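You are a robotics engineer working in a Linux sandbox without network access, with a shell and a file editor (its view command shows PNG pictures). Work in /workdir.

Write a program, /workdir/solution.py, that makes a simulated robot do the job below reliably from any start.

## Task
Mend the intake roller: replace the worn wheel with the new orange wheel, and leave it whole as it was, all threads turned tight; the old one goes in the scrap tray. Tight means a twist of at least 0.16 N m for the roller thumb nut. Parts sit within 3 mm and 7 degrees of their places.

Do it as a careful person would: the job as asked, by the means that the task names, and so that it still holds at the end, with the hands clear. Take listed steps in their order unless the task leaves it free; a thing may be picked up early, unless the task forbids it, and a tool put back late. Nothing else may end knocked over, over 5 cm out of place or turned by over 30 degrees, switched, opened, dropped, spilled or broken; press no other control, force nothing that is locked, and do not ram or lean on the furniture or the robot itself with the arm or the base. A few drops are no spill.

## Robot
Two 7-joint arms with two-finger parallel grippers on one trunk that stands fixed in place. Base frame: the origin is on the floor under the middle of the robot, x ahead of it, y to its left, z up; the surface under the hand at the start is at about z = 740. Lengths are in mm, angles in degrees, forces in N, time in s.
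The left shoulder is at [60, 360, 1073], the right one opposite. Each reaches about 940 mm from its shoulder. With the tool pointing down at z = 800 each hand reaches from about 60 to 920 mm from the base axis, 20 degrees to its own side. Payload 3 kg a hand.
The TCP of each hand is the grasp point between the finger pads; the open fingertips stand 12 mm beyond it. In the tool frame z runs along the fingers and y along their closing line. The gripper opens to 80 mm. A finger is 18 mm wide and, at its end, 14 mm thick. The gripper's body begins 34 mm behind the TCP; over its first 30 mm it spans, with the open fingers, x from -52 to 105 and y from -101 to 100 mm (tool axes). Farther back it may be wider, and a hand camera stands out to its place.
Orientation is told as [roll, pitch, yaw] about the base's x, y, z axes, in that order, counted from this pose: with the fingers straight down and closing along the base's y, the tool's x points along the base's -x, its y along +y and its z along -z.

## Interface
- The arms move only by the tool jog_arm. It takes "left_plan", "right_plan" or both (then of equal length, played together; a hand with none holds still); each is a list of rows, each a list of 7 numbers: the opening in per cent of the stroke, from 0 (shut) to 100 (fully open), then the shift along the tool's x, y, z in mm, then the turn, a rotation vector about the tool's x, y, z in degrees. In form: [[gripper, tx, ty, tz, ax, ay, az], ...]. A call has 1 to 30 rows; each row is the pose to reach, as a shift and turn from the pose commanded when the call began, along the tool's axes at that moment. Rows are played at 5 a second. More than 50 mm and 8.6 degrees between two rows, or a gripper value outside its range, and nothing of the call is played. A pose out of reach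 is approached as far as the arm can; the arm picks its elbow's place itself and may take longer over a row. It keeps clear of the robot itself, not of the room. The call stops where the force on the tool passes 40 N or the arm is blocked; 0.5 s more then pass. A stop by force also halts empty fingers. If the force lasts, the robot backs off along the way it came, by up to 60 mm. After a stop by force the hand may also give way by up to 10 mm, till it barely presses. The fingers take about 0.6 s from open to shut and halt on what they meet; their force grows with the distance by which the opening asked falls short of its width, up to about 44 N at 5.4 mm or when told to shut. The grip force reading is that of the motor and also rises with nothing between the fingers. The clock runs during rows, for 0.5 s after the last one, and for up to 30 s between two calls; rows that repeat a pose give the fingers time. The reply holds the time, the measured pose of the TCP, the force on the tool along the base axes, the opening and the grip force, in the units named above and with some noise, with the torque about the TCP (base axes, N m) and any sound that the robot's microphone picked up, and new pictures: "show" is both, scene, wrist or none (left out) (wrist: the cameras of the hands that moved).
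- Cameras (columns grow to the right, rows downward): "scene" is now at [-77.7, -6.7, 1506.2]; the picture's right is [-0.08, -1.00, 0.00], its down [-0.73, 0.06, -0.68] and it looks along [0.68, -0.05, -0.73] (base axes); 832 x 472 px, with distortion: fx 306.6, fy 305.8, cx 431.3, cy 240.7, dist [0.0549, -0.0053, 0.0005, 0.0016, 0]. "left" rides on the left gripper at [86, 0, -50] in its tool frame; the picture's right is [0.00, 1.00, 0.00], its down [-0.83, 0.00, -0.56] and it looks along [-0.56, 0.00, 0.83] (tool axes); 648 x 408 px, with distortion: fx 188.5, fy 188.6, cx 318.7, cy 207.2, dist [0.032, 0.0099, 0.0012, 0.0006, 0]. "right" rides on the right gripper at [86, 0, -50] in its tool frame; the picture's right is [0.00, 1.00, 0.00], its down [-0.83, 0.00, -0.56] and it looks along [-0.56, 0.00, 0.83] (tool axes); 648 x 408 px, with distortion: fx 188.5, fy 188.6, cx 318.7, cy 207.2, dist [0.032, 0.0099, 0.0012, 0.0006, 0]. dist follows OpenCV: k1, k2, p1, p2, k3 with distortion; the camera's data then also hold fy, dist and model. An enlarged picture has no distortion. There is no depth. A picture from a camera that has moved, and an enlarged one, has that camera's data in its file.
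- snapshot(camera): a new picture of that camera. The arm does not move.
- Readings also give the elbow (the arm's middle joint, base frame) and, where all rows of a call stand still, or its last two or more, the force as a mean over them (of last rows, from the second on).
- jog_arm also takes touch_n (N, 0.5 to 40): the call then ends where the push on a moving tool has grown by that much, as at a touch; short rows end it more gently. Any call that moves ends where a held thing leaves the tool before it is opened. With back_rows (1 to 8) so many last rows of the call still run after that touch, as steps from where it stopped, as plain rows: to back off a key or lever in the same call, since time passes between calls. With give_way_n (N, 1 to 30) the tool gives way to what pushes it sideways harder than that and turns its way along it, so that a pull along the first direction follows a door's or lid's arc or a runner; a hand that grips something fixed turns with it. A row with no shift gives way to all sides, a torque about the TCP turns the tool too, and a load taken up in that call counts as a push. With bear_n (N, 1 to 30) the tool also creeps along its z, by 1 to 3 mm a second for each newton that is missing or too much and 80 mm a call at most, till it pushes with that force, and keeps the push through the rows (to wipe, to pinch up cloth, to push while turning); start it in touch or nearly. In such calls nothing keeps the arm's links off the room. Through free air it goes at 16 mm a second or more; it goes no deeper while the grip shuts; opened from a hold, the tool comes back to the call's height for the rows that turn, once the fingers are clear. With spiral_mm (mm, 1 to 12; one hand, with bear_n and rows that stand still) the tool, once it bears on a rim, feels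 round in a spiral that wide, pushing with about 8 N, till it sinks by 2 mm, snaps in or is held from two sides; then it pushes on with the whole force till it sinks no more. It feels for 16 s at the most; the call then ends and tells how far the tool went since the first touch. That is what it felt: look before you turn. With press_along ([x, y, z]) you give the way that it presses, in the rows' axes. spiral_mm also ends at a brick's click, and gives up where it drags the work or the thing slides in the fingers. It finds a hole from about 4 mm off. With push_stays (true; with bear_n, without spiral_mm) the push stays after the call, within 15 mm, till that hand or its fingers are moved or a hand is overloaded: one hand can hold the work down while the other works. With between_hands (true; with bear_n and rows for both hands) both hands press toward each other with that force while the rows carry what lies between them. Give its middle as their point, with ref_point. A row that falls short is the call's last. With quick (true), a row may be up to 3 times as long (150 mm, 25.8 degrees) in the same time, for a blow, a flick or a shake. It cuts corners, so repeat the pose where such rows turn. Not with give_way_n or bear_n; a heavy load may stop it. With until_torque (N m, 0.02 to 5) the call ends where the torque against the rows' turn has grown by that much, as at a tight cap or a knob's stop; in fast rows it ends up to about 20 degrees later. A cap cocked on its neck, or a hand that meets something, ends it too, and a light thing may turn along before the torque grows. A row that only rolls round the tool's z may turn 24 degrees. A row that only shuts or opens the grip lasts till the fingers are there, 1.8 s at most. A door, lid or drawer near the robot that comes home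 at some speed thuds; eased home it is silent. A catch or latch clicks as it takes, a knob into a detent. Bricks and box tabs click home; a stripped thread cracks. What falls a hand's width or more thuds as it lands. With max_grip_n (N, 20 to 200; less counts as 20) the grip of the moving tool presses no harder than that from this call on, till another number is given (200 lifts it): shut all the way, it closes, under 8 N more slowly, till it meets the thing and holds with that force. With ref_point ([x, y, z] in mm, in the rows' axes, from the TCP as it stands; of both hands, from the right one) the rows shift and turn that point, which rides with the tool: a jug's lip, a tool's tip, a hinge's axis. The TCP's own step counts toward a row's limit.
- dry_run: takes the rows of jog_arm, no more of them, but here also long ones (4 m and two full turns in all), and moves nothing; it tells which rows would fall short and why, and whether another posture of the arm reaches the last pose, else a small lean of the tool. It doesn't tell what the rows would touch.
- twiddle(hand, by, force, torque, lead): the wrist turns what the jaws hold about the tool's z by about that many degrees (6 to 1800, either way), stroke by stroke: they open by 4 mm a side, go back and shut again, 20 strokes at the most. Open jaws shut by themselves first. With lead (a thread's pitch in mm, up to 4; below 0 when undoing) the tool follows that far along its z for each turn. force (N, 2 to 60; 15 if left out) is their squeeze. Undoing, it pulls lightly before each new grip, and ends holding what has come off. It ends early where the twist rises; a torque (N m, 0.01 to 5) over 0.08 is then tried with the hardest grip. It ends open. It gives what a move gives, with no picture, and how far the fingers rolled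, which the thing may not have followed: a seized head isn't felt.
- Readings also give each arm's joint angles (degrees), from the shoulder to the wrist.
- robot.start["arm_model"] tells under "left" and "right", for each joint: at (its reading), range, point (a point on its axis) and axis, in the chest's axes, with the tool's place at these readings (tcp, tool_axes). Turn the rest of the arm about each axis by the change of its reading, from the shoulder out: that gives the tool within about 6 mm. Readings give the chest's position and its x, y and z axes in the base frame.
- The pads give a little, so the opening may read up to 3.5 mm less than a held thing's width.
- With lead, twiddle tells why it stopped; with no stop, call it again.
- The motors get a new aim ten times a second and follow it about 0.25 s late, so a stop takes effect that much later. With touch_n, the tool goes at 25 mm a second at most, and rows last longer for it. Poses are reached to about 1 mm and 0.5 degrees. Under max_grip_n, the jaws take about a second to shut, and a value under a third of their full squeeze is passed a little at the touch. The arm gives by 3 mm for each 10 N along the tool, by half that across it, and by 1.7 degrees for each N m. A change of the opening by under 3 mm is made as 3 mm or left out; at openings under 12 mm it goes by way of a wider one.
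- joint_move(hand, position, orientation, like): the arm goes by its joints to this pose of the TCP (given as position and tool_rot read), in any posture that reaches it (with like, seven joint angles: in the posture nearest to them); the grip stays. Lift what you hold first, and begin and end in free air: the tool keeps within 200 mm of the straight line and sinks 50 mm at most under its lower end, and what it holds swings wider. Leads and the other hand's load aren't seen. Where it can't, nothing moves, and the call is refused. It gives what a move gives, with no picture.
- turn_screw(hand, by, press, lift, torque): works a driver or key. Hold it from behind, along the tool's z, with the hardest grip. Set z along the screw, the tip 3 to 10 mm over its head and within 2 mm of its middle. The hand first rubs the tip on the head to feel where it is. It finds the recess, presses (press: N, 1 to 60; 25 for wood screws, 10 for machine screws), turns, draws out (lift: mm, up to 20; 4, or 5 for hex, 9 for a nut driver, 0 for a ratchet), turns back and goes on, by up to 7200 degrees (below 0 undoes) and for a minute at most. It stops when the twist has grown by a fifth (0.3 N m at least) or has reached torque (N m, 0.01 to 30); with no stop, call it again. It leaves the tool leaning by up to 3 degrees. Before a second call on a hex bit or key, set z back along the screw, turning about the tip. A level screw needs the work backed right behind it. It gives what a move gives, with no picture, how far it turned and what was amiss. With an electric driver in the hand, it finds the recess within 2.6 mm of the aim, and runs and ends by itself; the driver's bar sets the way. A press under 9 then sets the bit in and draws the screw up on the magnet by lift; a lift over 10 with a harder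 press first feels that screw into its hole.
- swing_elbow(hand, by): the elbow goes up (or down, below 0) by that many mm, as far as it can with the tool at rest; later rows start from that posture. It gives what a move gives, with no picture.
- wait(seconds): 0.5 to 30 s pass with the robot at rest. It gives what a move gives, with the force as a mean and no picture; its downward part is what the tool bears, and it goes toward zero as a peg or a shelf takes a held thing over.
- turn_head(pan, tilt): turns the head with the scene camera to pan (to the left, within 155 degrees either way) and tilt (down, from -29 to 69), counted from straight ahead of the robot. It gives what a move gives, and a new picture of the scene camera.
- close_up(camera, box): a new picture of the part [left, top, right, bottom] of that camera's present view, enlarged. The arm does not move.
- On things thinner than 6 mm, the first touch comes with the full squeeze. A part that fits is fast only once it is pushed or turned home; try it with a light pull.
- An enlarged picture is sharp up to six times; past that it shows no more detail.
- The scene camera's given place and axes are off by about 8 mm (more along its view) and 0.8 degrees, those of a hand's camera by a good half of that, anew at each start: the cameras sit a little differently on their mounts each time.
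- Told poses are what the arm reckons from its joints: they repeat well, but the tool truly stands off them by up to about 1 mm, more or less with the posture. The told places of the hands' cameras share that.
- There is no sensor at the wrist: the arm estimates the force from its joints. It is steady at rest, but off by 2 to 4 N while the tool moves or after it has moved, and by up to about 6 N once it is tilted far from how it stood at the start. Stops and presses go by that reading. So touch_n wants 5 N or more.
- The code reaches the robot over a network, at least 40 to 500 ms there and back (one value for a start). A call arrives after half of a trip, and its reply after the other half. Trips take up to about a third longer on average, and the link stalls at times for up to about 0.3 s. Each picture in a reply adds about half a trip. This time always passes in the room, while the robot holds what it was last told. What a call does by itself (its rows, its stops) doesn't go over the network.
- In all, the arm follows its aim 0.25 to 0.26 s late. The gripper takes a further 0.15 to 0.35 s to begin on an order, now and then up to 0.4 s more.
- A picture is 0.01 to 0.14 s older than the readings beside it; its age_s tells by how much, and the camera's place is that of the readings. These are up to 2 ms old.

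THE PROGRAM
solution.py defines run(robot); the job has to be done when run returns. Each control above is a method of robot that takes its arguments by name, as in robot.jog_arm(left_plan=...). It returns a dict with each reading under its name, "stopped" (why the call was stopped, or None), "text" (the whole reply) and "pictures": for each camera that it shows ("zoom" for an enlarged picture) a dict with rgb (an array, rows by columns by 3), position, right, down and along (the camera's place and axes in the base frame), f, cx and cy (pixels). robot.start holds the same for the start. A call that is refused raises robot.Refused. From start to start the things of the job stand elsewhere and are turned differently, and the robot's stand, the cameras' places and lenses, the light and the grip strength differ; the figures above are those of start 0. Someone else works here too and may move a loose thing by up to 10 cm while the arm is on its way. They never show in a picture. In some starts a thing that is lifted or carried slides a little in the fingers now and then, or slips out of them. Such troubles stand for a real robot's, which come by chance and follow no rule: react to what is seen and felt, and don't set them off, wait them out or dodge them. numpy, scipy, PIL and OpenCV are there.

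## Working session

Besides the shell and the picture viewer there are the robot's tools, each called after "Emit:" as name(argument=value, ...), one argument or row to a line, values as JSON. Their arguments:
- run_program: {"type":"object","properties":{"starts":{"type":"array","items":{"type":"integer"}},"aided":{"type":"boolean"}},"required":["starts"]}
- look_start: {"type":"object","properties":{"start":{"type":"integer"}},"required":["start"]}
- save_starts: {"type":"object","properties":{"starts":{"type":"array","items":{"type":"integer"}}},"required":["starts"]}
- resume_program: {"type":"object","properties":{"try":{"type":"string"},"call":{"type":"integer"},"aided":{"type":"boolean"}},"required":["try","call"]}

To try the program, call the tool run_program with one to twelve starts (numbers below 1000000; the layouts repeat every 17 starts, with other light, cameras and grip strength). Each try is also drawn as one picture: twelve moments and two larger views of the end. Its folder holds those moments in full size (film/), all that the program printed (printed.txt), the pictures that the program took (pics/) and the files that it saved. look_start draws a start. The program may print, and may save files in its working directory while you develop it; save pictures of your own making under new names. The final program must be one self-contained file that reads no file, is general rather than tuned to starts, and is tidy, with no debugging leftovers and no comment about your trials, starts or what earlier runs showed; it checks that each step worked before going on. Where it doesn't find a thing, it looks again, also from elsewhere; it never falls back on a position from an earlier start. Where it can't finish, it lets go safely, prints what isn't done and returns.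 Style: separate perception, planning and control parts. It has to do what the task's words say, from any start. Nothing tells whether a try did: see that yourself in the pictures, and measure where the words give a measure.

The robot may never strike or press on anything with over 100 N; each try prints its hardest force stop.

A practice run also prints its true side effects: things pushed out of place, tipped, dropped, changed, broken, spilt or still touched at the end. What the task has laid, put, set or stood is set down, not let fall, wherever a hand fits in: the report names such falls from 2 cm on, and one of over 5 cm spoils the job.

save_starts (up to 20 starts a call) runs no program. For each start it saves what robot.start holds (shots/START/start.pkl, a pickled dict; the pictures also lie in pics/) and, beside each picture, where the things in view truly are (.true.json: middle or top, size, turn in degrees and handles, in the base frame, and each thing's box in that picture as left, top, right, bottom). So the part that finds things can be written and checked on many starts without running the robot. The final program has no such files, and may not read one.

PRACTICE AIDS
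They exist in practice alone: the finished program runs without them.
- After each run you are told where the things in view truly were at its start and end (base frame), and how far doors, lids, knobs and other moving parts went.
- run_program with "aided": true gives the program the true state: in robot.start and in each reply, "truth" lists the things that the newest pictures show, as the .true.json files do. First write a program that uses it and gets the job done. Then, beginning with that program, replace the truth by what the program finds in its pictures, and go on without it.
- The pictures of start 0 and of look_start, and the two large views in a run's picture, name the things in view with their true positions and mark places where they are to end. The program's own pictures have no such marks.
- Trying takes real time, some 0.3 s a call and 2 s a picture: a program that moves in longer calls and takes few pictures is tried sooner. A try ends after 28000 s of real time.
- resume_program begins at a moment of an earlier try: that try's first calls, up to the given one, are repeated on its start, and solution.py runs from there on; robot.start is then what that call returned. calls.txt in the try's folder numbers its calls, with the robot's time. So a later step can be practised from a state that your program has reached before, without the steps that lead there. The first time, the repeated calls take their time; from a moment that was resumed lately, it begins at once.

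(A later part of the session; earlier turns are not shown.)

Emit:
run_program(
  starts=[0,1,2,4,5,7,8,9,10,14,15,16],
  aided=true,
)

```text
start 0: the program ran to its end; ended at 32 s after 24 calls; force stops 0; side effects: none; picture: runs/014_start0/film.png
truly, at the start (base frame, mm): roller pulley middle [505.0, -30.0, 787.0], turned -90.0 degrees; green wheel middle [505.0, -30.0, 826.0], turned -90.0 degrees; orange wheel middle [581.0, -73.0, 746.0], turned -171.0 degrees; roller spacer middle [505.0, -30.0, 882.0], turned -90.0 degrees; green wheel middle [505.0, -30.0, 901.0], turned -90.0 degrees; roller spacer middle [505.0, -30.0, 920.0], turned -90.0 degrees; roller bearing middle [505.0, -30.0, 937.0], turned -90.0 degrees; roller thumb nut middle [505.0, -30.0, 950.0], turned -90.0 degrees; worn wheel middle [505.0, -30.0, 864.0], turned -90.0 degrees; rol scrap top [583.0, 95.0, 744.0], turned -88.0 degrees; relay middle [559.0, -360.0, 765.0], turned 0.0 degrees; orange breaker middle [503.0, -360.0, 764.0], turned 0.0 degrees; orange breaker middle [463.0, -360.0, 764.0], turned 0.0 degrees; green breaker middle [423.0, -360.0, 764.0], turned 0.0 degrees; breaker holder middle [455.0, -360.0, 749.0], turned 0.0 degrees; power hub leaflet middle [744.0, -560.0, 873.0], turned -90.0 degrees
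truly, at the end (base frame, mm): roller pulley middle [505.0, -30.0, 787.0], turned -90.0 degrees; green wheel middle [505.0, -30.0, 826.0], turned -90.0 degrees; orange wheel middle [581.0, -73.0, 746.0], turned -171.0 degrees; green wheel middle [505.0, -30.0, 901.0], turned -90.0 degrees; roller spacer middle [505.0, -30.0, 920.0], turned -90.0 degrees; roller bearing middle [505.0, -30.0, 937.0], turned -90.0 degrees; roller thumb nut middle [505.0, -30.0, 950.0], turned -90.0 degrees; worn wheel middle [505.0, -30.0, 864.0], turned -90.0 degrees; rol scrap top [583.0, 95.0, 744.0], turned -88.0 degrees; scrap tray middle [583.0, 95.0, 754.0], turned -88.0 degrees; roller leaflet middle [837.0, -11.0, 873.0], turned -79.0 degrees; fuse pack middle [505.0, 275.0, 749.0], turned -4.0 degrees; orange breaker middle [503.0, -360.0, 764.0], turned 0.0 degrees; orange breaker middle [463.0, -360.0, 764.0], turned 0.0 degrees; relay middle [559.0, -360.0, 765.0], turned 0.0 degrees; shim tin middle [395.0, 275.0, 749.0], turned -102.0 degrees
truly, parts that move: green spares carton right back ear turns from 90 (shut) to 0 (open) degrees: 0 at the start, 0 to 0 on the way, 0 at the end; green spares carton right side turns from 90 (shut) to 0 (open) degrees: 0 at the start, 0 to 0 on the way, 0 at the end; green spares carton right lid wing turns from 90 (shut) to 0 (open) degrees: 0 at the start, 0 to 0 on the way, 0 at the end

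start 1: the program ran to its end; ended at 40 s after 24 calls; force stops 0; side effects: none; picture: runs/014_start1/film.png
truly, at the start (base frame, mm): roller pulley middle [505.0, 70.0, 787.0], turned -90.0 degrees; green wheel middle [505.0, 70.0, 826.0], turned -90.0 degrees; orange wheel middle [582.0, -66.0, 746.0], turned -29.0 degrees; roller spacer middle [505.0, 70.0, 882.0], turned -90.0 degrees; green wheel middle [505.0, 70.0, 901.0], turned -90.0 degrees; roller spacer middle [505.0, 70.0, 920.0], turned -90.0 degrees; roller bearing middle [505.0, 70.0, 937.0], turned -90.0 degrees; roller thumb nut middle [505.0, 70.0, 950.0], turned -90.0 degrees; worn wheel middle [505.0, 70.0, 864.0], turned -90.0 degrees; rol scrap top [486.0, 199.0, 744.0], turned -65.0 degrees; relay middle [559.0, -260.0, 765.0], turned 0.0 degrees; fuse pack middle [505.0, 375.0, 749.0], turned -4.0 degrees; roller leaflet middle [780.0, 31.0, 873.0], turned -98.0 degrees; scrap tray middle [486.0, 199.0, 754.0], turned -65.0 degrees; shim tin middle [395.0, 375.0, 749.0], turned -102.0 degrees; orange breaker middle [503.0, -260.0, 764.0], turned 0.0 degrees
truly, at the end (base frame, mm): roller pulley middle [505.0, 70.0, 787.0], turned -90.0 degrees; roller spacer middle [505.0, 70.0, 807.0], turned -90.0 degrees; green wheel middle [505.0, 70.0, 826.0], turned -90.0 degrees; roller spacer middle [505.0, 70.0, 845.0], turned -90.0 degrees; orange wheel middle [582.0, -66.0, 746.0], turned -29.0 degrees; roller spacer middle [505.0, 70.0, 882.0], turned -90.0 degrees; green wheel middle [505.0, 70.0, 901.0], turned -90.0 degrees; roller spacer middle [505.0, 70.0, 920.0], turned -90.0 degrees; roller bearing middle [505.0, 70.0, 937.0], turned -90.0 degrees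; roller thumb nut middle [505.0, 70.0, 950.0], turned -90.0 degrees; worn wheel middle [505.0, 70.0, 864.0], turned -90.0 degrees; rol scrap top [486.0, 199.0, 744.0], turned -65.0 degrees; scrap tray middle [486.0, 199.0, 754.0], turned -65.0 degrees; roller leaflet middle [780.0, 31.0, 873.0], turned -98.0 degrees; fuse pack middle [505.0, 375.0, 749.0], turned -4.0 degrees; orange breaker middle [503.0, -260.0, 764.0], turned 0.0 degrees
truly, parts that move: green spares carton right side turns from 90 (shut) to 0 (open) degrees: 0 at the start, 0 to 0 on the way, 0 at the end; green spares carton right back ear turns from 90 (shut) to 0 (open) degrees: 0 at the start, 0 to 0 on the way, 0 at the end; green spares carton right front ear turns from 90 (shut) to 0 (open) degrees: -0 at the start, -0 to -0 on the way, -0 at the end

start 2: the program ran to its end; ended at 29 s after 24 calls; force stops 0; side effects: none; picture: runs/014_start2/film.png
truly, at the start (base frame, mm): roller pulley middle [705.0, -230.0, 787.0], turned -90.0 degrees; roller spacer middle [705.0, -230.0, 807.0], turned -90.0 degrees; green wheel middle [705.0, -230.0, 826.0], turned -90.0 degrees; roller spacer middle [705.0, -230.0, 845.0], turned -90.0 degrees; orange wheel middle [597.0, -240.0, 746.0], turned -46.0 degrees; roller spacer middle [705.0, -230.0, 882.0], turned -90.0 degrees; green wheel middle [705.0, -230.0, 901.0], turned -90.0 degrees; roller spacer middle [705.0, -230.0, 920.0], turned -90.0 degrees; roller bearing middle [705.0, -230.0, 937.0], turned -90.0 degrees; roller thumb nut middle [705.0, -230.0, 950.0], turned -90.0 degrees; worn wheel middle [705.0, -230.0, 864.0], turned -90.0 degrees; rol scrap top [793.0, -280.0, 744.0], turned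 92.0 degrees
truly, at the end (base frame, mm): roller pulley middle [705.0, -230.0, 787.0], turned -90.0 degrees; roller spacer middle [705.0, -230.0, 807.0], turned -90.0 degrees; green wheel middle [705.0, -230.0, 826.0], turned -90.0 degrees; roller spacer middle [705.0, -230.0, 845.0], turned -90.0 degrees; orange wheel middle [597.0, -240.0, 746.0], turned -46.0 degrees; roller spacer middle [705.0, -230.0, 882.0], turned -90.0 degrees; green wheel middle [705.0, -230.0, 901.0], turned -90.0 degrees; roller spacer middle [705.0, -230.0, 920.0], turned -90.0 degrees; roller bearing middle [705.0, -230.0, 937.0], turned -90.0 degrees; roller thumb nut middle [705.0, -230.0, 950.0], turned -90.0 degrees; worn wheel middle [705.0, -230.0, 864.0], turned -90.0 degrees; rol scrap top [793.0, -280.0, 744.0], turned 92.0 degrees; scrap tray middle [793.0, -280.0, 754.0], turned 92.0 degrees; roller leaflet middle [972.0, -256.0, 873.0], turned -89.0 degrees; fuse pack middle [705.0, 75.0, 749.0], turned -4.0 degrees; orange breaker middle [703.0, -560.0, 764.0], turned 0.0 degrees

start 4: the program ran to its end; ended at 39 s after 24 calls; force stops 0; side effects: none; picture: runs/014_start4/film.png
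truly, at the start (base frame, mm): roller pulley middle [655.0, -80.0, 787.0], turned -90.0 degrees; green wheel middle [655.0, -80.0, 826.0], turned -90.0 degrees; roller spacer middle [655.0, -80.0, 845.0], turned -90.0 degrees; orange wheel middle [768.0, -131.0, 746.0], turned 113.0 degrees; roller spacer middle [655.0, -80.0, 882.0], turned -90.0 degrees; green wheel middle [655.0, -80.0, 901.0], turned -90.0 degrees; roller spacer middle [655.0, -80.0, 920.0], turned -90.0 degrees; roller bearing middle [655.0, -80.0, 937.0], turned -90.0 degrees; roller thumb nut middle [655.0, -80.0, 950.0], turned -90.0 degrees; worn wheel middle [655.0, -80.0, 864.0], turned -90.0 degrees; rol scrap top [715.0, 55.0, 744.0], turned -85.0 degrees; shim tin middle [545.0, 225.0, 749.0], turned -102.0 degrees; fuse pack middle [655.0, 225.0, 749.0], turned -4.0 degrees; green spares carton right front ear middle [515.0, 307.0, 741.0], turned to -0.0 degrees (shut 90.0, open 0.0); green spares carton right side middle [600.0, 307.0, 741.0], turned to 0.0 degrees (shut 90.0, open 0.0); green spares carton right back ear middle [683.0, 307.0, 741.0], turned to 0.0 degrees (shut 90.0, open 0.0)
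truly, at the end (base frame, mm): roller pulley middle [655.0, -80.0, 787.0], turned -90.0 degrees; green wheel middle [655.0, -80.0, 826.0], turned -90.0 degrees; roller spacer middle [655.0, -80.0, 845.0], turned -90.0 degrees; orange wheel middle [768.0, -131.0, 746.0], turned 113.0 degrees; roller spacer middle [655.0, -80.0, 882.0], turned -90.0 degrees; green wheel middle [655.0, -80.0, 901.0], turned -90.0 degrees; roller spacer middle [655.0, -80.0, 920.0], turned -90.0 degrees; roller bearing middle [655.0, -80.0, 937.0], turned -90.0 degrees; roller thumb nut middle [655.0, -80.0, 950.0], turned -90.0 degrees; worn wheel middle [655.0, -80.0, 864.0], turned -90.0 degrees; rol scrap top [715.0, 55.0, 744.0], turned -85.0 degrees; scrap tray middle [715.0, 55.0, 754.0], turned -85.0 degrees; roller leaflet middle [966.0, -127.0, 873.0], turned -78.0 degrees; fuse pack middle [655.0, 225.0, 749.0], turned -4.0 degrees; orange breaker middle [653.0, -410.0, 764.0], turned 0.0 degrees; orange breaker middle [613.0, -410.0, 764.0], turned 0.0 degrees
truly, parts that move: green spares carton right front ear turns from 90 (shut) to 0 (open) degrees: -0 at the start, -0 to -0 on the way, -0 at the end; green spares carton right side turns from 90 (shut) to 0 (open) degrees: 0 at the start, 0 to 0 on the way, 0 at the end; green spares carton right back ear turns from 90 (shut) to 0 (open) degrees: 0 at the start, 0 to 0 on the way, 0 at the end

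start 5: the program ran to its end; ended at 31 s after 24 calls; force stops 0; side effects: none; picture: runs/014_start5/film.png
truly, at the start (base frame, mm): roller pulley middle [555.0, -80.0, 787.0], turned -90.0 degrees; green wheel middle [555.0, -80.0, 826.0], turned -90.0 degrees; orange wheel middle [519.0, -229.0, 746.0], turned -177.0 degrees; green wheel middle [555.0, -80.0, 901.0], turned -90.0 degrees; roller spacer middle [555.0, -80.0, 920.0], turned -90.0 degrees; roller bearing middle [555.0, -80.0, 937.0], turned -90.0 degrees; roller thumb nut middle [555.0, -80.0, 950.0], turned -90.0 degrees; worn wheel middle [555.0, -80.0, 864.0], turned -90.0 degrees; rol scrap top [673.0, -29.0, 744.0], turned -17.0 degrees; orange breaker middle [553.0, -410.0, 764.0], turned 0.0 degrees; orange breaker middle [513.0, -410.0, 764.0], turned 0.0 degrees; relay middle [609.0, -410.0, 765.0], turned 0.0 degrees; green breaker middle [473.0, -410.0, 764.0], turned 0.0 degrees; yellow breaker middle [433.0, -410.0, 764.0], turned 0.0 degrees; breaker holder middle [505.0, -410.0, 749.0], turned 0.0 degrees; orange breaker middle [393.0, -410.0, 764.0], turned 0.0 degrees
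truly, at the end (base frame, mm): roller pulley middle [555.0, -80.0, 787.0], turned -90.0 degrees; green wheel middle [555.0, -80.0, 826.0], turned -90.0 degrees; orange wheel middle [519.0, -229.0, 746.0], turned -177.0 degrees; green wheel middle [555.0, -80.0, 901.0], turned -90.0 degrees; roller spacer middle [555.0, -80.0, 920.0], turned -90.0 degrees; roller bearing middle [555.0, -80.0, 937.0], turned -90.0 degrees; roller thumb nut middle [555.0, -80.0, 950.0], turned -90.0 degrees; worn wheel middle [555.0, -80.0, 864.0], turned -90.0 degrees; rol scrap top [673.0, -29.0, 744.0], turned -17.0 degrees; scrap tray middle [673.0, -29.0, 754.0], turned -17.0 degrees; roller leaflet middle [903.0, -40.0, 873.0], turned -96.0 degrees; fuse pack middle [555.0, 225.0, 749.0], turned -4.0 degrees; orange breaker middle [553.0, -410.0, 764.0], turned 0.0 degrees; orange breaker middle [513.0, -410.0, 764.0], turned 0.0 degrees; relay middle [609.0, -410.0, 765.0], turned 0.0 degrees; shim tin middle [445.0, 225.0, 749.0], turned -102.0 degrees
truly, parts that move: green spares carton right back ear turns from 90 (shut) to 0 (open) degrees: 0 at the start, 0 to 0 on the way, 0 at the end; green spares carton right lid wing turns from 90 (shut) to 0 (open) degrees: 0 at the start, 0 to 0 on the way, 0 at the end; green spares carton right side turns from 90 (shut) to 0 (open) degrees: 0 at the start, 0 to 0 on the way, 0 at the end

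start 7: the program ran to its end; ended at 32 s after 24 calls; force stops 0; side effects: none; picture: runs/014_start7/film.png
truly, at the start (base frame, mm): roller pulley middle [655.0, -80.0, 787.0], turned -90.0 degrees; green wheel middle [655.0, -80.0, 826.0], turned -90.0 degrees; roller spacer middle [655.0, -80.0, 845.0], turned -90.0 degrees; orange wheel middle [651.0, -338.0, 746.0], turned 96.0 degrees; roller spacer middle [655.0, -80.0, 882.0], turned -90.0 degrees; green wheel middle [655.0, -80.0, 901.0], turned -90.0 degrees; roller spacer middle [655.0, -80.0, 920.0], turned -90.0 degrees; roller bearing middle [655.0, -80.0, 937.0], turned -90.0 degrees; roller thumb nut middle [655.0, -80.0, 950.0], turned -90.0 degrees; worn wheel middle [655.0, -80.0, 864.0], turned -90.0 degrees; rol scrap top [773.0, -157.0, 744.0], turned 174.0 degrees; orange breaker middle [613.0, -410.0, 764.0], turned 0.0 degrees; green breaker middle [573.0, -410.0, 764.0], turned 0.0 degrees; orange breaker middle [653.0, -410.0, 764.0], turned 0.0 degrees; yellow breaker middle [533.0, -410.0, 764.0], turned 0.0 degrees; orange breaker middle [493.0, -410.0, 764.0], turned 0.0 degrees
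truly, at the end (base frame, mm): roller pulley middle [655.0, -80.0, 787.0], turned -90.0 degrees; green wheel middle [655.0, -80.0, 826.0], turned -90.0 degrees; roller spacer middle [655.0, -80.0, 845.0], turned -90.0 degrees; orange wheel middle [651.0, -338.0, 746.0], turned 96.0 degrees; roller spacer middle [655.0, -80.0, 882.0], turned -90.0 degrees; green wheel middle [655.0, -80.0, 901.0], turned -90.0 degrees; roller spacer middle [655.0, -80.0, 920.0], turned -90.0 degrees; roller bearing middle [655.0, -80.0, 937.0], turned -90.0 degrees; roller thumb nut middle [655.0, -80.0, 950.0], turned -90.0 degrees; worn wheel middle [655.0, -80.0, 864.0], turned -90.0 degrees; rol scrap top [773.0, -157.0, 744.0], turned 174.0 degrees; scrap tray middle [773.0, -157.0, 754.0], turned 174.0 degrees; roller leaflet middle [972.0, -35.0, 873.0], turned -83.0 degrees; fuse pack middle [655.0, 225.0, 749.0], turned -4.0 degrees; orange breaker middle [653.0, -410.0, 764.0], turned 0.0 degrees; orange breaker middle [613.0, -410.0, 764.0], turned 0.0 degrees

start 8: the program ran to its end; ended at 38 s after 24 calls; force stops 0; side effects: none; picture: runs/014_start8/film.png
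truly, at the start (base frame, mm): roller pulley middle [705.0, -130.0, 787.0], turned -90.0 degrees; green wheel middle [705.0, -130.0, 826.0], turned -90.0 degrees; roller spacer middle [705.0, -130.0, 845.0], turned -90.0 degrees; orange wheel middle [841.0, -120.0, 746.0], turned 159.0 degrees; roller spacer middle [705.0, -130.0, 882.0], turned -90.0 degrees; green wheel middle [705.0, -130.0, 901.0], turned -90.0 degrees; roller spacer middle [705.0, -130.0, 920.0], turned -90.0 degrees; roller bearing middle [705.0, -130.0, 937.0], turned -90.0 degrees; roller thumb nut middle [705.0, -130.0, 950.0], turned -90.0 degrees; worn wheel middle [705.0, -130.0, 864.0], turned -90.0 degrees; rol scrap top [645.0, 5.0, 744.0], turned -78.0 degrees; shim tin middle [595.0, 175.0, 749.0], turned -102.0 degrees; scrap tray middle [645.0, 5.0, 754.0], turned -78.0 degrees; fuse pack middle [705.0, 175.0, 749.0], turned -4.0 degrees; green spares carton right front ear middle [565.0, 257.0, 741.0], turned to -0.0 degrees (shut 90.0, open 0.0); yellow breaker middle [583.0, -460.0, 764.0], turned 0.0 degrees
truly, at the end (base frame, mm): roller pulley middle [705.0, -130.0, 787.0], turned -90.0 degrees; green wheel middle [705.0, -130.0, 826.0], turned -90.0 degrees; roller spacer middle [705.0, -130.0, 845.0], turned -90.0 degrees; orange wheel middle [841.0, -120.0, 746.0], turned 159.0 degrees; roller spacer middle [705.0, -130.0, 882.0], turned -90.0 degrees; green wheel middle [705.0, -130.0, 901.0], turned -90.0 degrees; roller spacer middle [705.0, -130.0, 920.0], turned -90.0 degrees; roller bearing middle [705.0, -130.0, 937.0], turned -90.0 degrees; roller thumb nut middle [705.0, -130.0, 950.0], turned -90.0 degrees; worn wheel middle [705.0, -130.0, 864.0],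 turned -90.0 degrees; rol scrap top [645.0, 5.0, 744.0], turned -78.0 degrees; scrap tray middle [645.0, 5.0, 754.0], turned -78.0 degrees; roller leaflet middle [1043.0, -87.0, 873.0], turned -79.0 degrees; fuse pack middle [705.0, 175.0, 749.0], turned -4.0 degrees; orange breaker middle [703.0, -460.0, 764.0], turned 0.0 degrees; orange breaker middle [663.0, -460.0, 764.0], turned 0.0 degrees
truly, parts that move: green spares carton right front ear turns from 90 (shut) to 0 (open) degrees: -0 at the start, -0 to -0 on the way, -0 at the end; green spares carton right side turns from 90 (shut) to 0 (open) degrees: 0 at the start, 0 to 0 on the way, 0 at the end

start 9: the program ran to its end; ended at 9 s after 5 calls; force stops 0; side effects: none; picture: runs/014_start9/film.png
truly, at the start (base frame, mm): roller pulley middle [755.0, 20.0, 787.0], turned -90.0 degrees; roller spacer middle [755.0, 20.0, 807.0], turned -90.0 degrees; green wheel middle [755.0, 20.0, 826.0], turned -90.0 degrees; roller spacer middle [755.0, 20.0, 845.0], turned -90.0 degrees; orange wheel middle [852.0, 39.0, 746.0], turned -89.0 degrees; roller spacer middle [755.0, 20.0, 882.0], turned -90.0 degrees; green wheel middle [755.0, 20.0, 901.0], turned -90.0 degrees; roller spacer middle [755.0, 20.0, 920.0], turned -90.0 degrees; roller bearing middle [755.0, 20.0, 937.0], turned -90.0 degrees; roller thumb nut middle [755.0, 20.0, 950.0], turned -90.0 degrees; worn wheel middle [755.0, 20.0, 864.0], turned -90.0 degrees; rol scrap top [775.0, 189.0, 744.0], turned -54.0 degrees; orange breaker middle [593.0, -310.0, 764.0], turned 0.0 degrees; yellow breaker middle [633.0, -310.0, 764.0], turned 0.0 degrees; green breaker middle [673.0, -310.0, 764.0], turned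 0.0 degrees; red terminal cap middle [615.0, -385.0, 750.0], turned -90.0 degrees
truly, at the end (base frame, mm): roller pulley middle [755.0, 20.0, 787.0], turned -90.0 degrees; roller spacer middle [755.0, 20.0, 807.0], turned -90.0 degrees; green wheel middle [755.0, 20.0, 826.0], turned -90.0 degrees; roller spacer middle [755.0, 20.0, 845.0], turned -90.0 degrees; orange wheel middle [852.0, 39.0, 746.0], turned -89.0 degrees; roller spacer middle [755.0, 20.0, 882.0], turned -90.0 degrees; green wheel middle [755.0, 20.0, 901.0], turned -90.0 degrees; roller spacer middle [755.0, 20.0, 920.0], turned -90.0 degrees; roller bearing middle [755.0, 20.0, 937.0], turned -90.0 degrees; roller thumb nut middle [755.0, 20.0, 950.0], turned -90.0 degrees; worn wheel middle [755.0, 20.0, 864.0], turned -90.0 degrees; rol scrap top [775.0, 189.0, 744.0], turned -54.0 degrees; scrap tray middle [775.0, 189.0, 754.0], turned -54.0 degrees

start 10: the program ran to its end; ended at 32 s after 24 calls; force stops 0; side effects: none; picture: runs/014_start10/film.png
truly, at the start (base frame, mm): roller pulley middle [555.0, -80.0, 787.0], turned -90.0 degrees; green wheel middle [555.0, -80.0, 826.0], turned -90.0 degrees; roller spacer middle [555.0, -80.0, 845.0], turned -90.0 degrees; orange wheel middle [622.0, -190.0, 746.0], turned -151.0 degrees; roller spacer middle [555.0, -80.0, 882.0], turned -90.0 degrees; green wheel middle [555.0, -80.0, 901.0], turned -90.0 degrees; roller spacer middle [555.0, -80.0, 920.0], turned -90.0 degrees; roller bearing middle [555.0, -80.0, 937.0], turned -90.0 degrees; roller thumb nut middle [555.0, -80.0, 950.0], turned -90.0 degrees; worn wheel middle [555.0, -80.0, 864.0], turned -90.0 degrees; rol scrap top [667.0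, -57.0, 744.0], turned -71.0 degrees; fuse pack middle [555.0, 225.0, 749.0], turned -4.0 degrees; green spares carton right back ear middle [583.0, 307.0, 741.0], turned to 0.0 degrees (shut 90.0, open 0.0); green spares carton right lid wing middle [664.0, 317.0, 741.0], turned to 0.0 degrees (shut 90.0, open 0.0); green spares carton right side middle [500.0, 307.0, 741.0], turned to 0.0 degrees (shut 90.0, open 0.0); green breaker middle [473.0, -410.0, 764.0], turned 0.0 degrees
truly, at the end (base frame, mm): roller pulley middle [555.0, -80.0, 787.0], turned -90.0 degrees; green wheel middle [555.0, -80.0, 826.0], turned -90.0 degrees; roller spacer middle [555.0, -80.0, 845.0], turned -90.0 degrees; orange wheel middle [622.0, -190.0, 746.0], turned -151.0 degrees; roller spacer middle [555.0, -80.0, 882.0], turned -90.0 degrees; green wheel middle [555.0, -80.0, 901.0], turned -90.0 degrees; roller spacer middle [555.0, -80.0, 920.0], turned -90.0 degrees; roller bearing middle [555.0, -80.0, 937.0], turned -90.0 degrees; roller thumb nut middle [555.0, -80.0, 950.0], turned -90.0 degrees; worn wheel middle [555.0, -80.0, 864.0], turned -90.0 degrees; rol scrap top [667.0, -57.0, 744.0], turned -71.0 degrees; scrap tray middle [667.0, -57.0, 754.0], turned -71.0 degrees; roller leaflet middle [887.0, -99.0, 873.0], turned -98.0 degrees; fuse pack middle [555.0, 225.0, 749.0], turned -4.0 degrees; orange breaker middle [553.0, -410.0, 764.0], turned 0.0 degrees; orange breaker middle [513.0, -410.0, 764.0], turned 0.0 degrees
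truly, parts that move: green spares carton right back ear turns from 90 (shut) to 0 (open) degrees: 0 at the start, 0 to 0 on the way, 0 at the end; green spares carton right lid wing turns from 90 (shut) to 0 (open) degrees: 0 at the start, 0 to 0 on the way, 0 at the end; green spares carton right side turns from 90 (shut) to 0 (open) degrees: 0 at the start, 0 to 0 on the way, 0 at the end

start 14: the program ran to its end; ended at 31 s after 24 calls; force stops 0; side effects: none; picture: runs/014_start14/film.png
truly, at the start (base frame, mm): roller pulley middle [705.0, -130.0, 787.0], turned -90.0 degrees; roller spacer middle [705.0, -130.0, 807.0], turned -90.0 degrees; green wheel middle [705.0, -130.0, 826.0], turned -90.0 degrees; roller spacer middle [705.0, -130.0, 845.0], turned -90.0 degrees; orange wheel middle [794.0, -57.0, 746.0], turned 80.0 degrees; roller spacer middle [705.0, -130.0, 882.0], turned -90.0 degrees; green wheel middle [705.0, -130.0, 901.0], turned -90.0 degrees; roller spacer middle [705.0, -130.0, 920.0], turned -90.0 degrees; roller bearing middle [705.0, -130.0, 937.0], turned -90.0 degrees; roller thumb nut middle [705.0, -130.0, 950.0], turned -90.0 degrees; worn wheel middle [705.0, -130.0, 864.0], turned -90.0 degrees; rol scrap top [730.0, 80.0, 744.0], turned -96.0 degrees; shim tin middle [595.0, 175.0, 749.0], turned -102.0 degrees; green spares carton right front ear middle [565.0, 257.0, 741.0], turned to -0.0 degrees (shut 90.0, open 0.0); green spares carton right side middle [650.0, 257.0, 741.0], turned to 0.0 degrees (shut 90.0, open 0.0); fuse pack middle [705.0, 175.0, 749.0], turned -4.0 degrees
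truly, at the end (base frame, mm): roller pulley middle [705.0, -130.0, 787.0], turned -90.0 degrees; roller spacer middle [705.0, -130.0, 807.0], turned -90.0 degrees; green wheel middle [705.0, -130.0, 826.0], turned -90.0 degrees; roller spacer middle [705.0, -130.0, 845.0], turned -90.0 degrees; orange wheel middle [794.0, -57.0, 746.0], turned 80.0 degrees; roller spacer middle [705.0, -130.0, 882.0], turned -90.0 degrees; green wheel middle [705.0, -130.0, 901.0], turned -90.0 degrees; roller spacer middle [705.0, -130.0, 920.0], turned -90.0 degrees; roller bearing middle [705.0, -130.0, 937.0], turned -90.0 degrees; roller thumb nut middle [705.0, -130.0, 950.0], turned -90.0 degrees; worn wheel middle [705.0, -130.0, 864.0], turned -90.0 degrees; rol scrap top [730.0, 80.0, 744.0], turned -96.0 degrees; scrap tray middle [730.0, 80.0, 754.0], turned -96.0 degrees; roller leaflet middle [1012.0, -144.0, 873.0], turned -93.0 degrees; fuse pack middle [705.0, 175.0, 749.0], turned -4.0 degrees; orange breaker middle [703.0, -460.0, 764.0], turned 0.0 degrees
truly, parts that move: green spares carton right front ear turns from 90 (shut) to 0 (open) degrees: -0 at the start, -0 to -0 on the way, -0 at the end; green spares carton right side turns from 90 (shut) to 0 (open) degrees: 0 at the start, 0 to 0 on the way, 0 at the end

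start 15: the program ran to its end; ended at 32 s after 24 calls; force stops 0; side effects: none; picture: runs/014_start15/film.png
truly, at the start (base frame, mm): roller pulley middle [505.0, 70.0, 787.0], turned -90.0 degrees; green wheel middle [505.0, 70.0, 826.0], turned -90.0 degrees; orange wheel middle [523.0, -63.0, 746.0], turned -145.0 degrees; roller spacer middle [505.0, 70.0, 882.0], turned -90.0 degrees; green wheel middle [505.0, 70.0, 901.0], turned -90.0 degrees; roller spacer middle [505.0, 70.0, 920.0], turned -90.0 degrees; roller bearing middle [505.0, 70.0, 937.0], turned -90.0 degrees; roller thumb nut middle [505.0, 70.0, 950.0], turned -90.0 degrees; worn wheel middle [505.0, 70.0, 864.0], turned -90.0 degrees; rol scrap top [447.0, 203.0, 744.0], turned -83.0 degrees; roller leaflet middle [788.0, 122.0, 873.0], turned -85.0 degrees; relay middle [559.0, -260.0, 765.0], turned 0.0 degrees; orange breaker middle [503.0, -260.0, 764.0], turned 0.0 degrees; orange breaker middle [463.0, -260.0, 764.0], turned 0.0 degrees; shim tin middle [395.0, 375.0, 749.0], turned -102.0 degrees; fuse pack middle [505.0, 375.0, 749.0], turned -4.0 degrees
truly, at the end (base frame, mm): roller pulley middle [505.0, 70.0, 787.0], turned -90.0 degrees; roller spacer middle [505.0, 70.0, 807.0], turned -90.0 degrees; green wheel middle [505.0, 70.0, 826.0], turned -90.0 degrees; roller spacer middle [505.0, 70.0, 845.0], turned -90.0 degrees; orange wheel middle [523.0, -63.0, 746.0], turned -145.0 degrees; roller spacer middle [505.0, 70.0, 882.0], turned -90.0 degrees; green wheel middle [505.0, 70.0, 901.0], turned -90.0 degrees; roller spacer middle [505.0, 70.0, 920.0], turned -90.0 degrees; roller bearing middle [505.0, 70.0, 937.0], turned -90.0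 degrees; roller thumb nut middle [505.0, 70.0, 950.0], turned -90.0 degrees; worn wheel middle [505.0, 70.0, 864.0], turned -90.0 degrees; rol scrap top [447.0, 203.0, 744.0], turned -83.0 degrees; scrap tray middle [447.0, 203.0, 754.0], turned -83.0 degrees; roller leaflet middle [788.0, 122.0, 873.0], turned -85.0 degrees; fuse pack middle [505.0, 375.0, 749.0], turned -4.0 degrees; orange breaker middle [503.0, -260.0, 764.0], turned 0.0 degrees
truly, parts that move: green spares carton right side turns from 90 (shut) to 0 (open) degrees: 0 at the start, 0 to 0 on the way, 0 at the end; green spares carton right front ear turns from 90 (shut) to 0 (open) degrees: -0 at the start, -0 to -0 on the way, -0 at the end

start 16: the program ran to its end; ended at 33 s after 24 calls; force stops 0; side effects: none; picture: runs/014_start16/film.png
truly, at the start (base frame, mm): roller pulley middle [605.0, -30.0, 787.0], turned -90.0 degrees; green wheel middle [605.0, -30.0, 826.0], turned -90.0 degrees; orange wheel middle [699.0, -69.0, 746.0], turned 175.0 degrees; green wheel middle [605.0, -30.0, 901.0], turned -90.0 degrees; roller spacer middle [605.0, -30.0, 920.0], turned -90.0 degrees; roller bearing middle [605.0, -30.0, 937.0], turned -90.0 degrees; roller thumb nut middle [605.0, -30.0, 950.0], turned -90.0 degrees; worn wheel middle [605.0, -30.0, 864.0], turned -90.0 degrees; rol scrap top [650.0, 169.0, 744.0], turned -110.0 degrees
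truly, at the end (base frame, mm): roller pulley middle [605.0, -30.0, 787.0], turned -90.0 degrees; green wheel middle [605.0, -30.0, 826.0], turned -90.0 degrees; orange wheel middle [699.0, -69.0, 746.0], turned 175.0 degrees; roller spacer middle [605.0, -30.0, 882.0], turned -90.0 degrees; green wheel middle [605.0, -30.0, 901.0], turned -90.0 degrees; roller spacer middle [605.0, -30.0, 920.0], turned -90.0 degrees; roller bearing middle [605.0, -30.0, 937.0], turned -90.0 degrees; roller thumb nut middle [605.0, -30.0, 950.0], turned -90.0 degrees; worn wheel middle [605.0, -30.0, 864.0], turned -90.0 degrees; rol scrap top [650.0, 169.0, 744.0], turned -110.0 degrees; scrap tray middle [650.0, 169.0, 754.0], turned -110.0 degrees; roller leaflet middle [939.0, -77.0, 873.0], turned -100.0 degrees; fuse pack middle [605.0, 275.0, 749.0], turned -4.0 degrees; orange breaker middle [603.0, -360.0, 764.0], turned 0.0 degrees; orange breaker middle [563.0, -360.0, 764.0], turned 0.0 degrees; relay middle [659.0, -360.0, 765.0], turned 0.0 degrees
truly, parts that move: green spares carton right back ear turns from 90 (shut) to 0 (open) degrees: 0 at the start, 0 to 0 on the way, 0 at the end; green spares carton right side turns from 90 (shut) to 0 (open) degrees: 0 at the start, 0 to 0 on the way, 0 at the end; green spares carton right lid wing turns from 90 (shut) to 0 (open) degrees: 0 at the start, 0 to 0 on the way, 0 at the end; green spares carton right front ear turns from 90 (shut) to 0 (open) degrees: -0 at the start, -0 to -0 on the way, -0 at the end
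```

```bash
cd /workdir; ls -l --time-style=+%T runs/ | grep 014 | awk '{print $6,$7}' | tr '\n' ' '; grep -l TROUBLE runs/014*/log.txt
```

```text
22:23:53 014_start0 22:23:31 014_start1 22:23:21 014_start10 22:22:44 014_start14 22:23:55 014_start15 22:23:54 014_start16 22:22:41 014_start2 22:23:30 014_start4 22:22:44 014_start5 22:23:48 014_start7 22:22:50 014_start8 22:22:39 014_start9 runs/014_start9/log.txt
```

```bash
cd /workdir; ls; cat build.sh; cat src/p0_head.py; cat src/p1_geometry.py; cat dev/ctl_v0.py; cat dev/e11.py
```

```text
build.sh
dev
log.txt
mont.py
pics
runs
shots
solution.py
src
start0
tools_list.py
view
#!/bin/bash
cat "$@" > /workdir/solution.py
"""Mend the intake roller: strip the shaft down to the worn wheel, swap it, rebuild.

The thumb nut is worked from above. Every other part is held by its rim with the
hand leaning 45 degrees: the shaft then passes between the gripper's body and its
camera, and the same hold still reaches the bench.

Units: mm, degrees, N, N m. Places are in the base frame unless said otherwise.
"""
from dataclasses import dataclass, field, replace

import cv2
import numpy as np
from scipy import ndimage, optimize
from scipy.spatial.transform import Rotation


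# ---------------------------------------------------------------- geometry

UP = np.array([0.0, 0.0, 1.0])


class Trouble(Exception):
    """A step did not work."""


def wrap(angle, period=360.0):
    return (angle + period / 2) % period - period / 2


def direction(heading):
    a = np.radians(heading)
    return np.stack([np.cos(a), np.sin(a), np.zeros_like(a)], -1)


def bearing_of(vector):
    return float(np.degrees(np.arctan2(vector[1], vector[0])))


def tool_axes(heading, tilt):
    """Tool axes as columns. The camera side faces `heading`; the fingers lean that way by `tilt`."""
    ahead, t = direction(np.asarray(heading, float)), np.radians(tilt)[..., None]
    x, z = ahead * np.cos(t) + UP * np.sin(t), ahead * np.sin(t) - UP * np.cos(t)
    return np.stack([x, np.cross(z, x), z], -1)


@dataclass(frozen=True)
class Pose:
    """A pose of the TCP with a level closing line. The heading is not wrapped, so it also tells the wrist's winding."""
    position: np.ndarray
    heading: float
    tilt: float

    @property
    def axes(self):
        return tool_axes(self.heading, self.tilt)

    def shifted(self, by):
        return replace(self, position=self.position + by)

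    def at_height(self, z):
        return self.shifted(UP * (z - self.position[2]))

    def towards(self, other, share):
        return Pose(self.position + share * (other.position - self.position),
                    self.heading + share * (other.heading - self.heading),
                    self.tilt + share * (other.tilt - self.tilt))


def steps_between(start, goal, step, turn=8.0):
    swing = np.hypot(goal.heading - start.heading, goal.tilt - start.tilt)
    count = max(1, int(np.ceil(max(np.linalg.norm(goal.position - start.position) / step, swing / turn))))
    return [start.towards(goal, k / count) for k in range(1, count + 1)]

import pickle, os
np.set_printoptions(precision=2, suppress=True, linewidth=160)
LOG=open('log.txt','w')
def log(*a): print(*a,file=LOG,flush=True)
class A0:
    def __init__(s, robot, name, rec):
        s.robot, s.name, s.rec = robot, name, rec; s.side = 1 if name=='right' else -1
        s.reading = robot.start; s.opening=80
        s.aim_p, s.aim_R = s.measured(); s.pose = Pose(s.aim_p, 180.0*s.side, 0.0)
    def measured(s):
        return np.array(s.reading[s.name+'_position']), Rotation.from_euler('xyz', s.reading[s.name+'_tool_rot'], degrees=True).as_matrix()@np.diag([-1.,1,-1])
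    def go(s, goal, step=45, hold=0, **kw):
        poses = steps_between(s.pose, goal, step)+[goal]*hold
        while poses:
            part, poses = poses[:30], poses[30:]
            rows=[[s.opening/0.8, *map(float,s.aim_R.T@(q.position-s.aim_p)), *map(float,Rotation.from_matrix(s.aim_R.T@q.axes).as_rotvec(degrees=True))] for q in part]
            q0=s.reading[s.name+'_joint angles']
            r=s.robot.jog_arm(**{s.name+'_plan':rows},**kw); s.reading=r
            s.rec['moves'].append((s.name,q0,[(q.position,q.heading,q.tilt) for q in part],r[s.name+'_joint angles'],r['t']))
            s.pose=part[-1]; s.aim_p,s.aim_R=s.pose.position,s.pose.axes
            e=s.measured()[0]-s.aim_p
            log(s.name,r['t'],s.pose.position,round(s.pose.heading),round(s.pose.tilt),'err',e,[int(v) for v in r[s.name+'_joint angles']],r['stopped'] or '')
            if np.linalg.norm(e)>4 or r['stopped']: log(r['text']); raise Trouble()
    def shot(s,tag,P=None,half=None):
        if P is None: r=s.robot.snapshot(camera=s.name); pic=r['pictures'][s.name]
        else:
            c=s.robot.start['pictures'][s.name]; p,R=s.measured()
            C=p+R@np.array([86,0,-50.]); A=R@np.array([[0,1,0],[-0.827,0,-0.5625],[-0.5625,0,0.827]]).T
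            v=A.T@(np.array(P,float)-C); x=v[:2]/v[2]; r2=x@x
            u=x*(1+c['dist'][0]*r2+c['dist'][1]*r2*r2)*c['f']+[c['cx'],c['cy']]; w=half/v[2]*c['f']
            H,W=c['rgb'].shape[:2]
            box=[int(max(0,u[0]-w*W/H)),int(max(0,u[1]-w)),int(min(W,u[0]+w*W/H)),int(min(H,u[1]+w))]
            r=s.robot.close_up(camera=s.name,box=box); pic=r['pictures']['zoom']
        s.rec['shots'][tag]=dict(pic=pic,hand=s.name,tcp=s.measured(),opening=s.reading[s.name+'_opening'],truth=r.get('truth'))
        return r
def run(robot):
    rec={'moves':[],'shots':{},'start':dict(robot.start)}
    try: go(robot,rec)
    except Trouble: log('TROUBLE')
    pickle.dump(rec,open('rec.pkl','wb'))
def go(robot,rec):
    T={t['name']:t for t in robot.start['truth']}
    X=np.array([*T['roller thumb nut']['centre'][:2],0.])
    name='left' if X[1]>0 else 'right'
    a=A0(robot,name,rec); o=A0(robot,'left' if name=='right' else 'right',rec); s=a.side
    o.go(Pose(np.array([330.,s*480,1200]),180.*o.side,0.))
    a.go(Pose(X+[-150,0,1150],180.*s,0.),hold=1)
    a.shot('near'); a.shot('fingers_v',a.measured()[0],38)
    radial=bearing_of(X-[60,-360*s,0])*s
    h=(360+radial-60)*s
    a.go(Pose(X+[0,0,1110]-direction(h)*25,h,45.),hold=1)
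    r=a.shot('above'); a.shot('fingers_t',a.measured()[0],38)
    for t in r['truth']: T[t['name']]=t
    for k,dh in enumerate((0,-60,30)):
        g=h+dh*s
        a.go(Pose(X+[0,0,990]-direction(g)*25,g,45.),hold=1)
        a.shot(f'nut{k}',X+[0,0,957],28)
        if k==0: a.shot('fingers_l',a.measured()[0],38)
    a.go(Pose(X+[0,0,1020]-direction(h)*25,h,45.))
    for nm,key in (('orange wheel','centre'),('rol scrap','top')):
        if nm not in T: continue
        W=np.array(T[nm][key]); g=(360+bearing_of(W-[60,-360*s,0])*s-40)*s
        a.go(Pose(np.array([W[0],W[1],1010])-direction(g)*40,g,45.),hold=1)
        a.shot(nm,W,110)
    a.go(Pose(X+[0,0,1020]-direction(h)*25,h,45.))
    a.go(Pose(X+[0,0,1010],270.*s,0.),hold=1); a.shot('nut_v',X+[0,0,957],28)
    a.go(Pose(X+[0,0,1010],150.*s,0.),hold=1); a.shot('nut_v2',X+[0,0,957],28)
```

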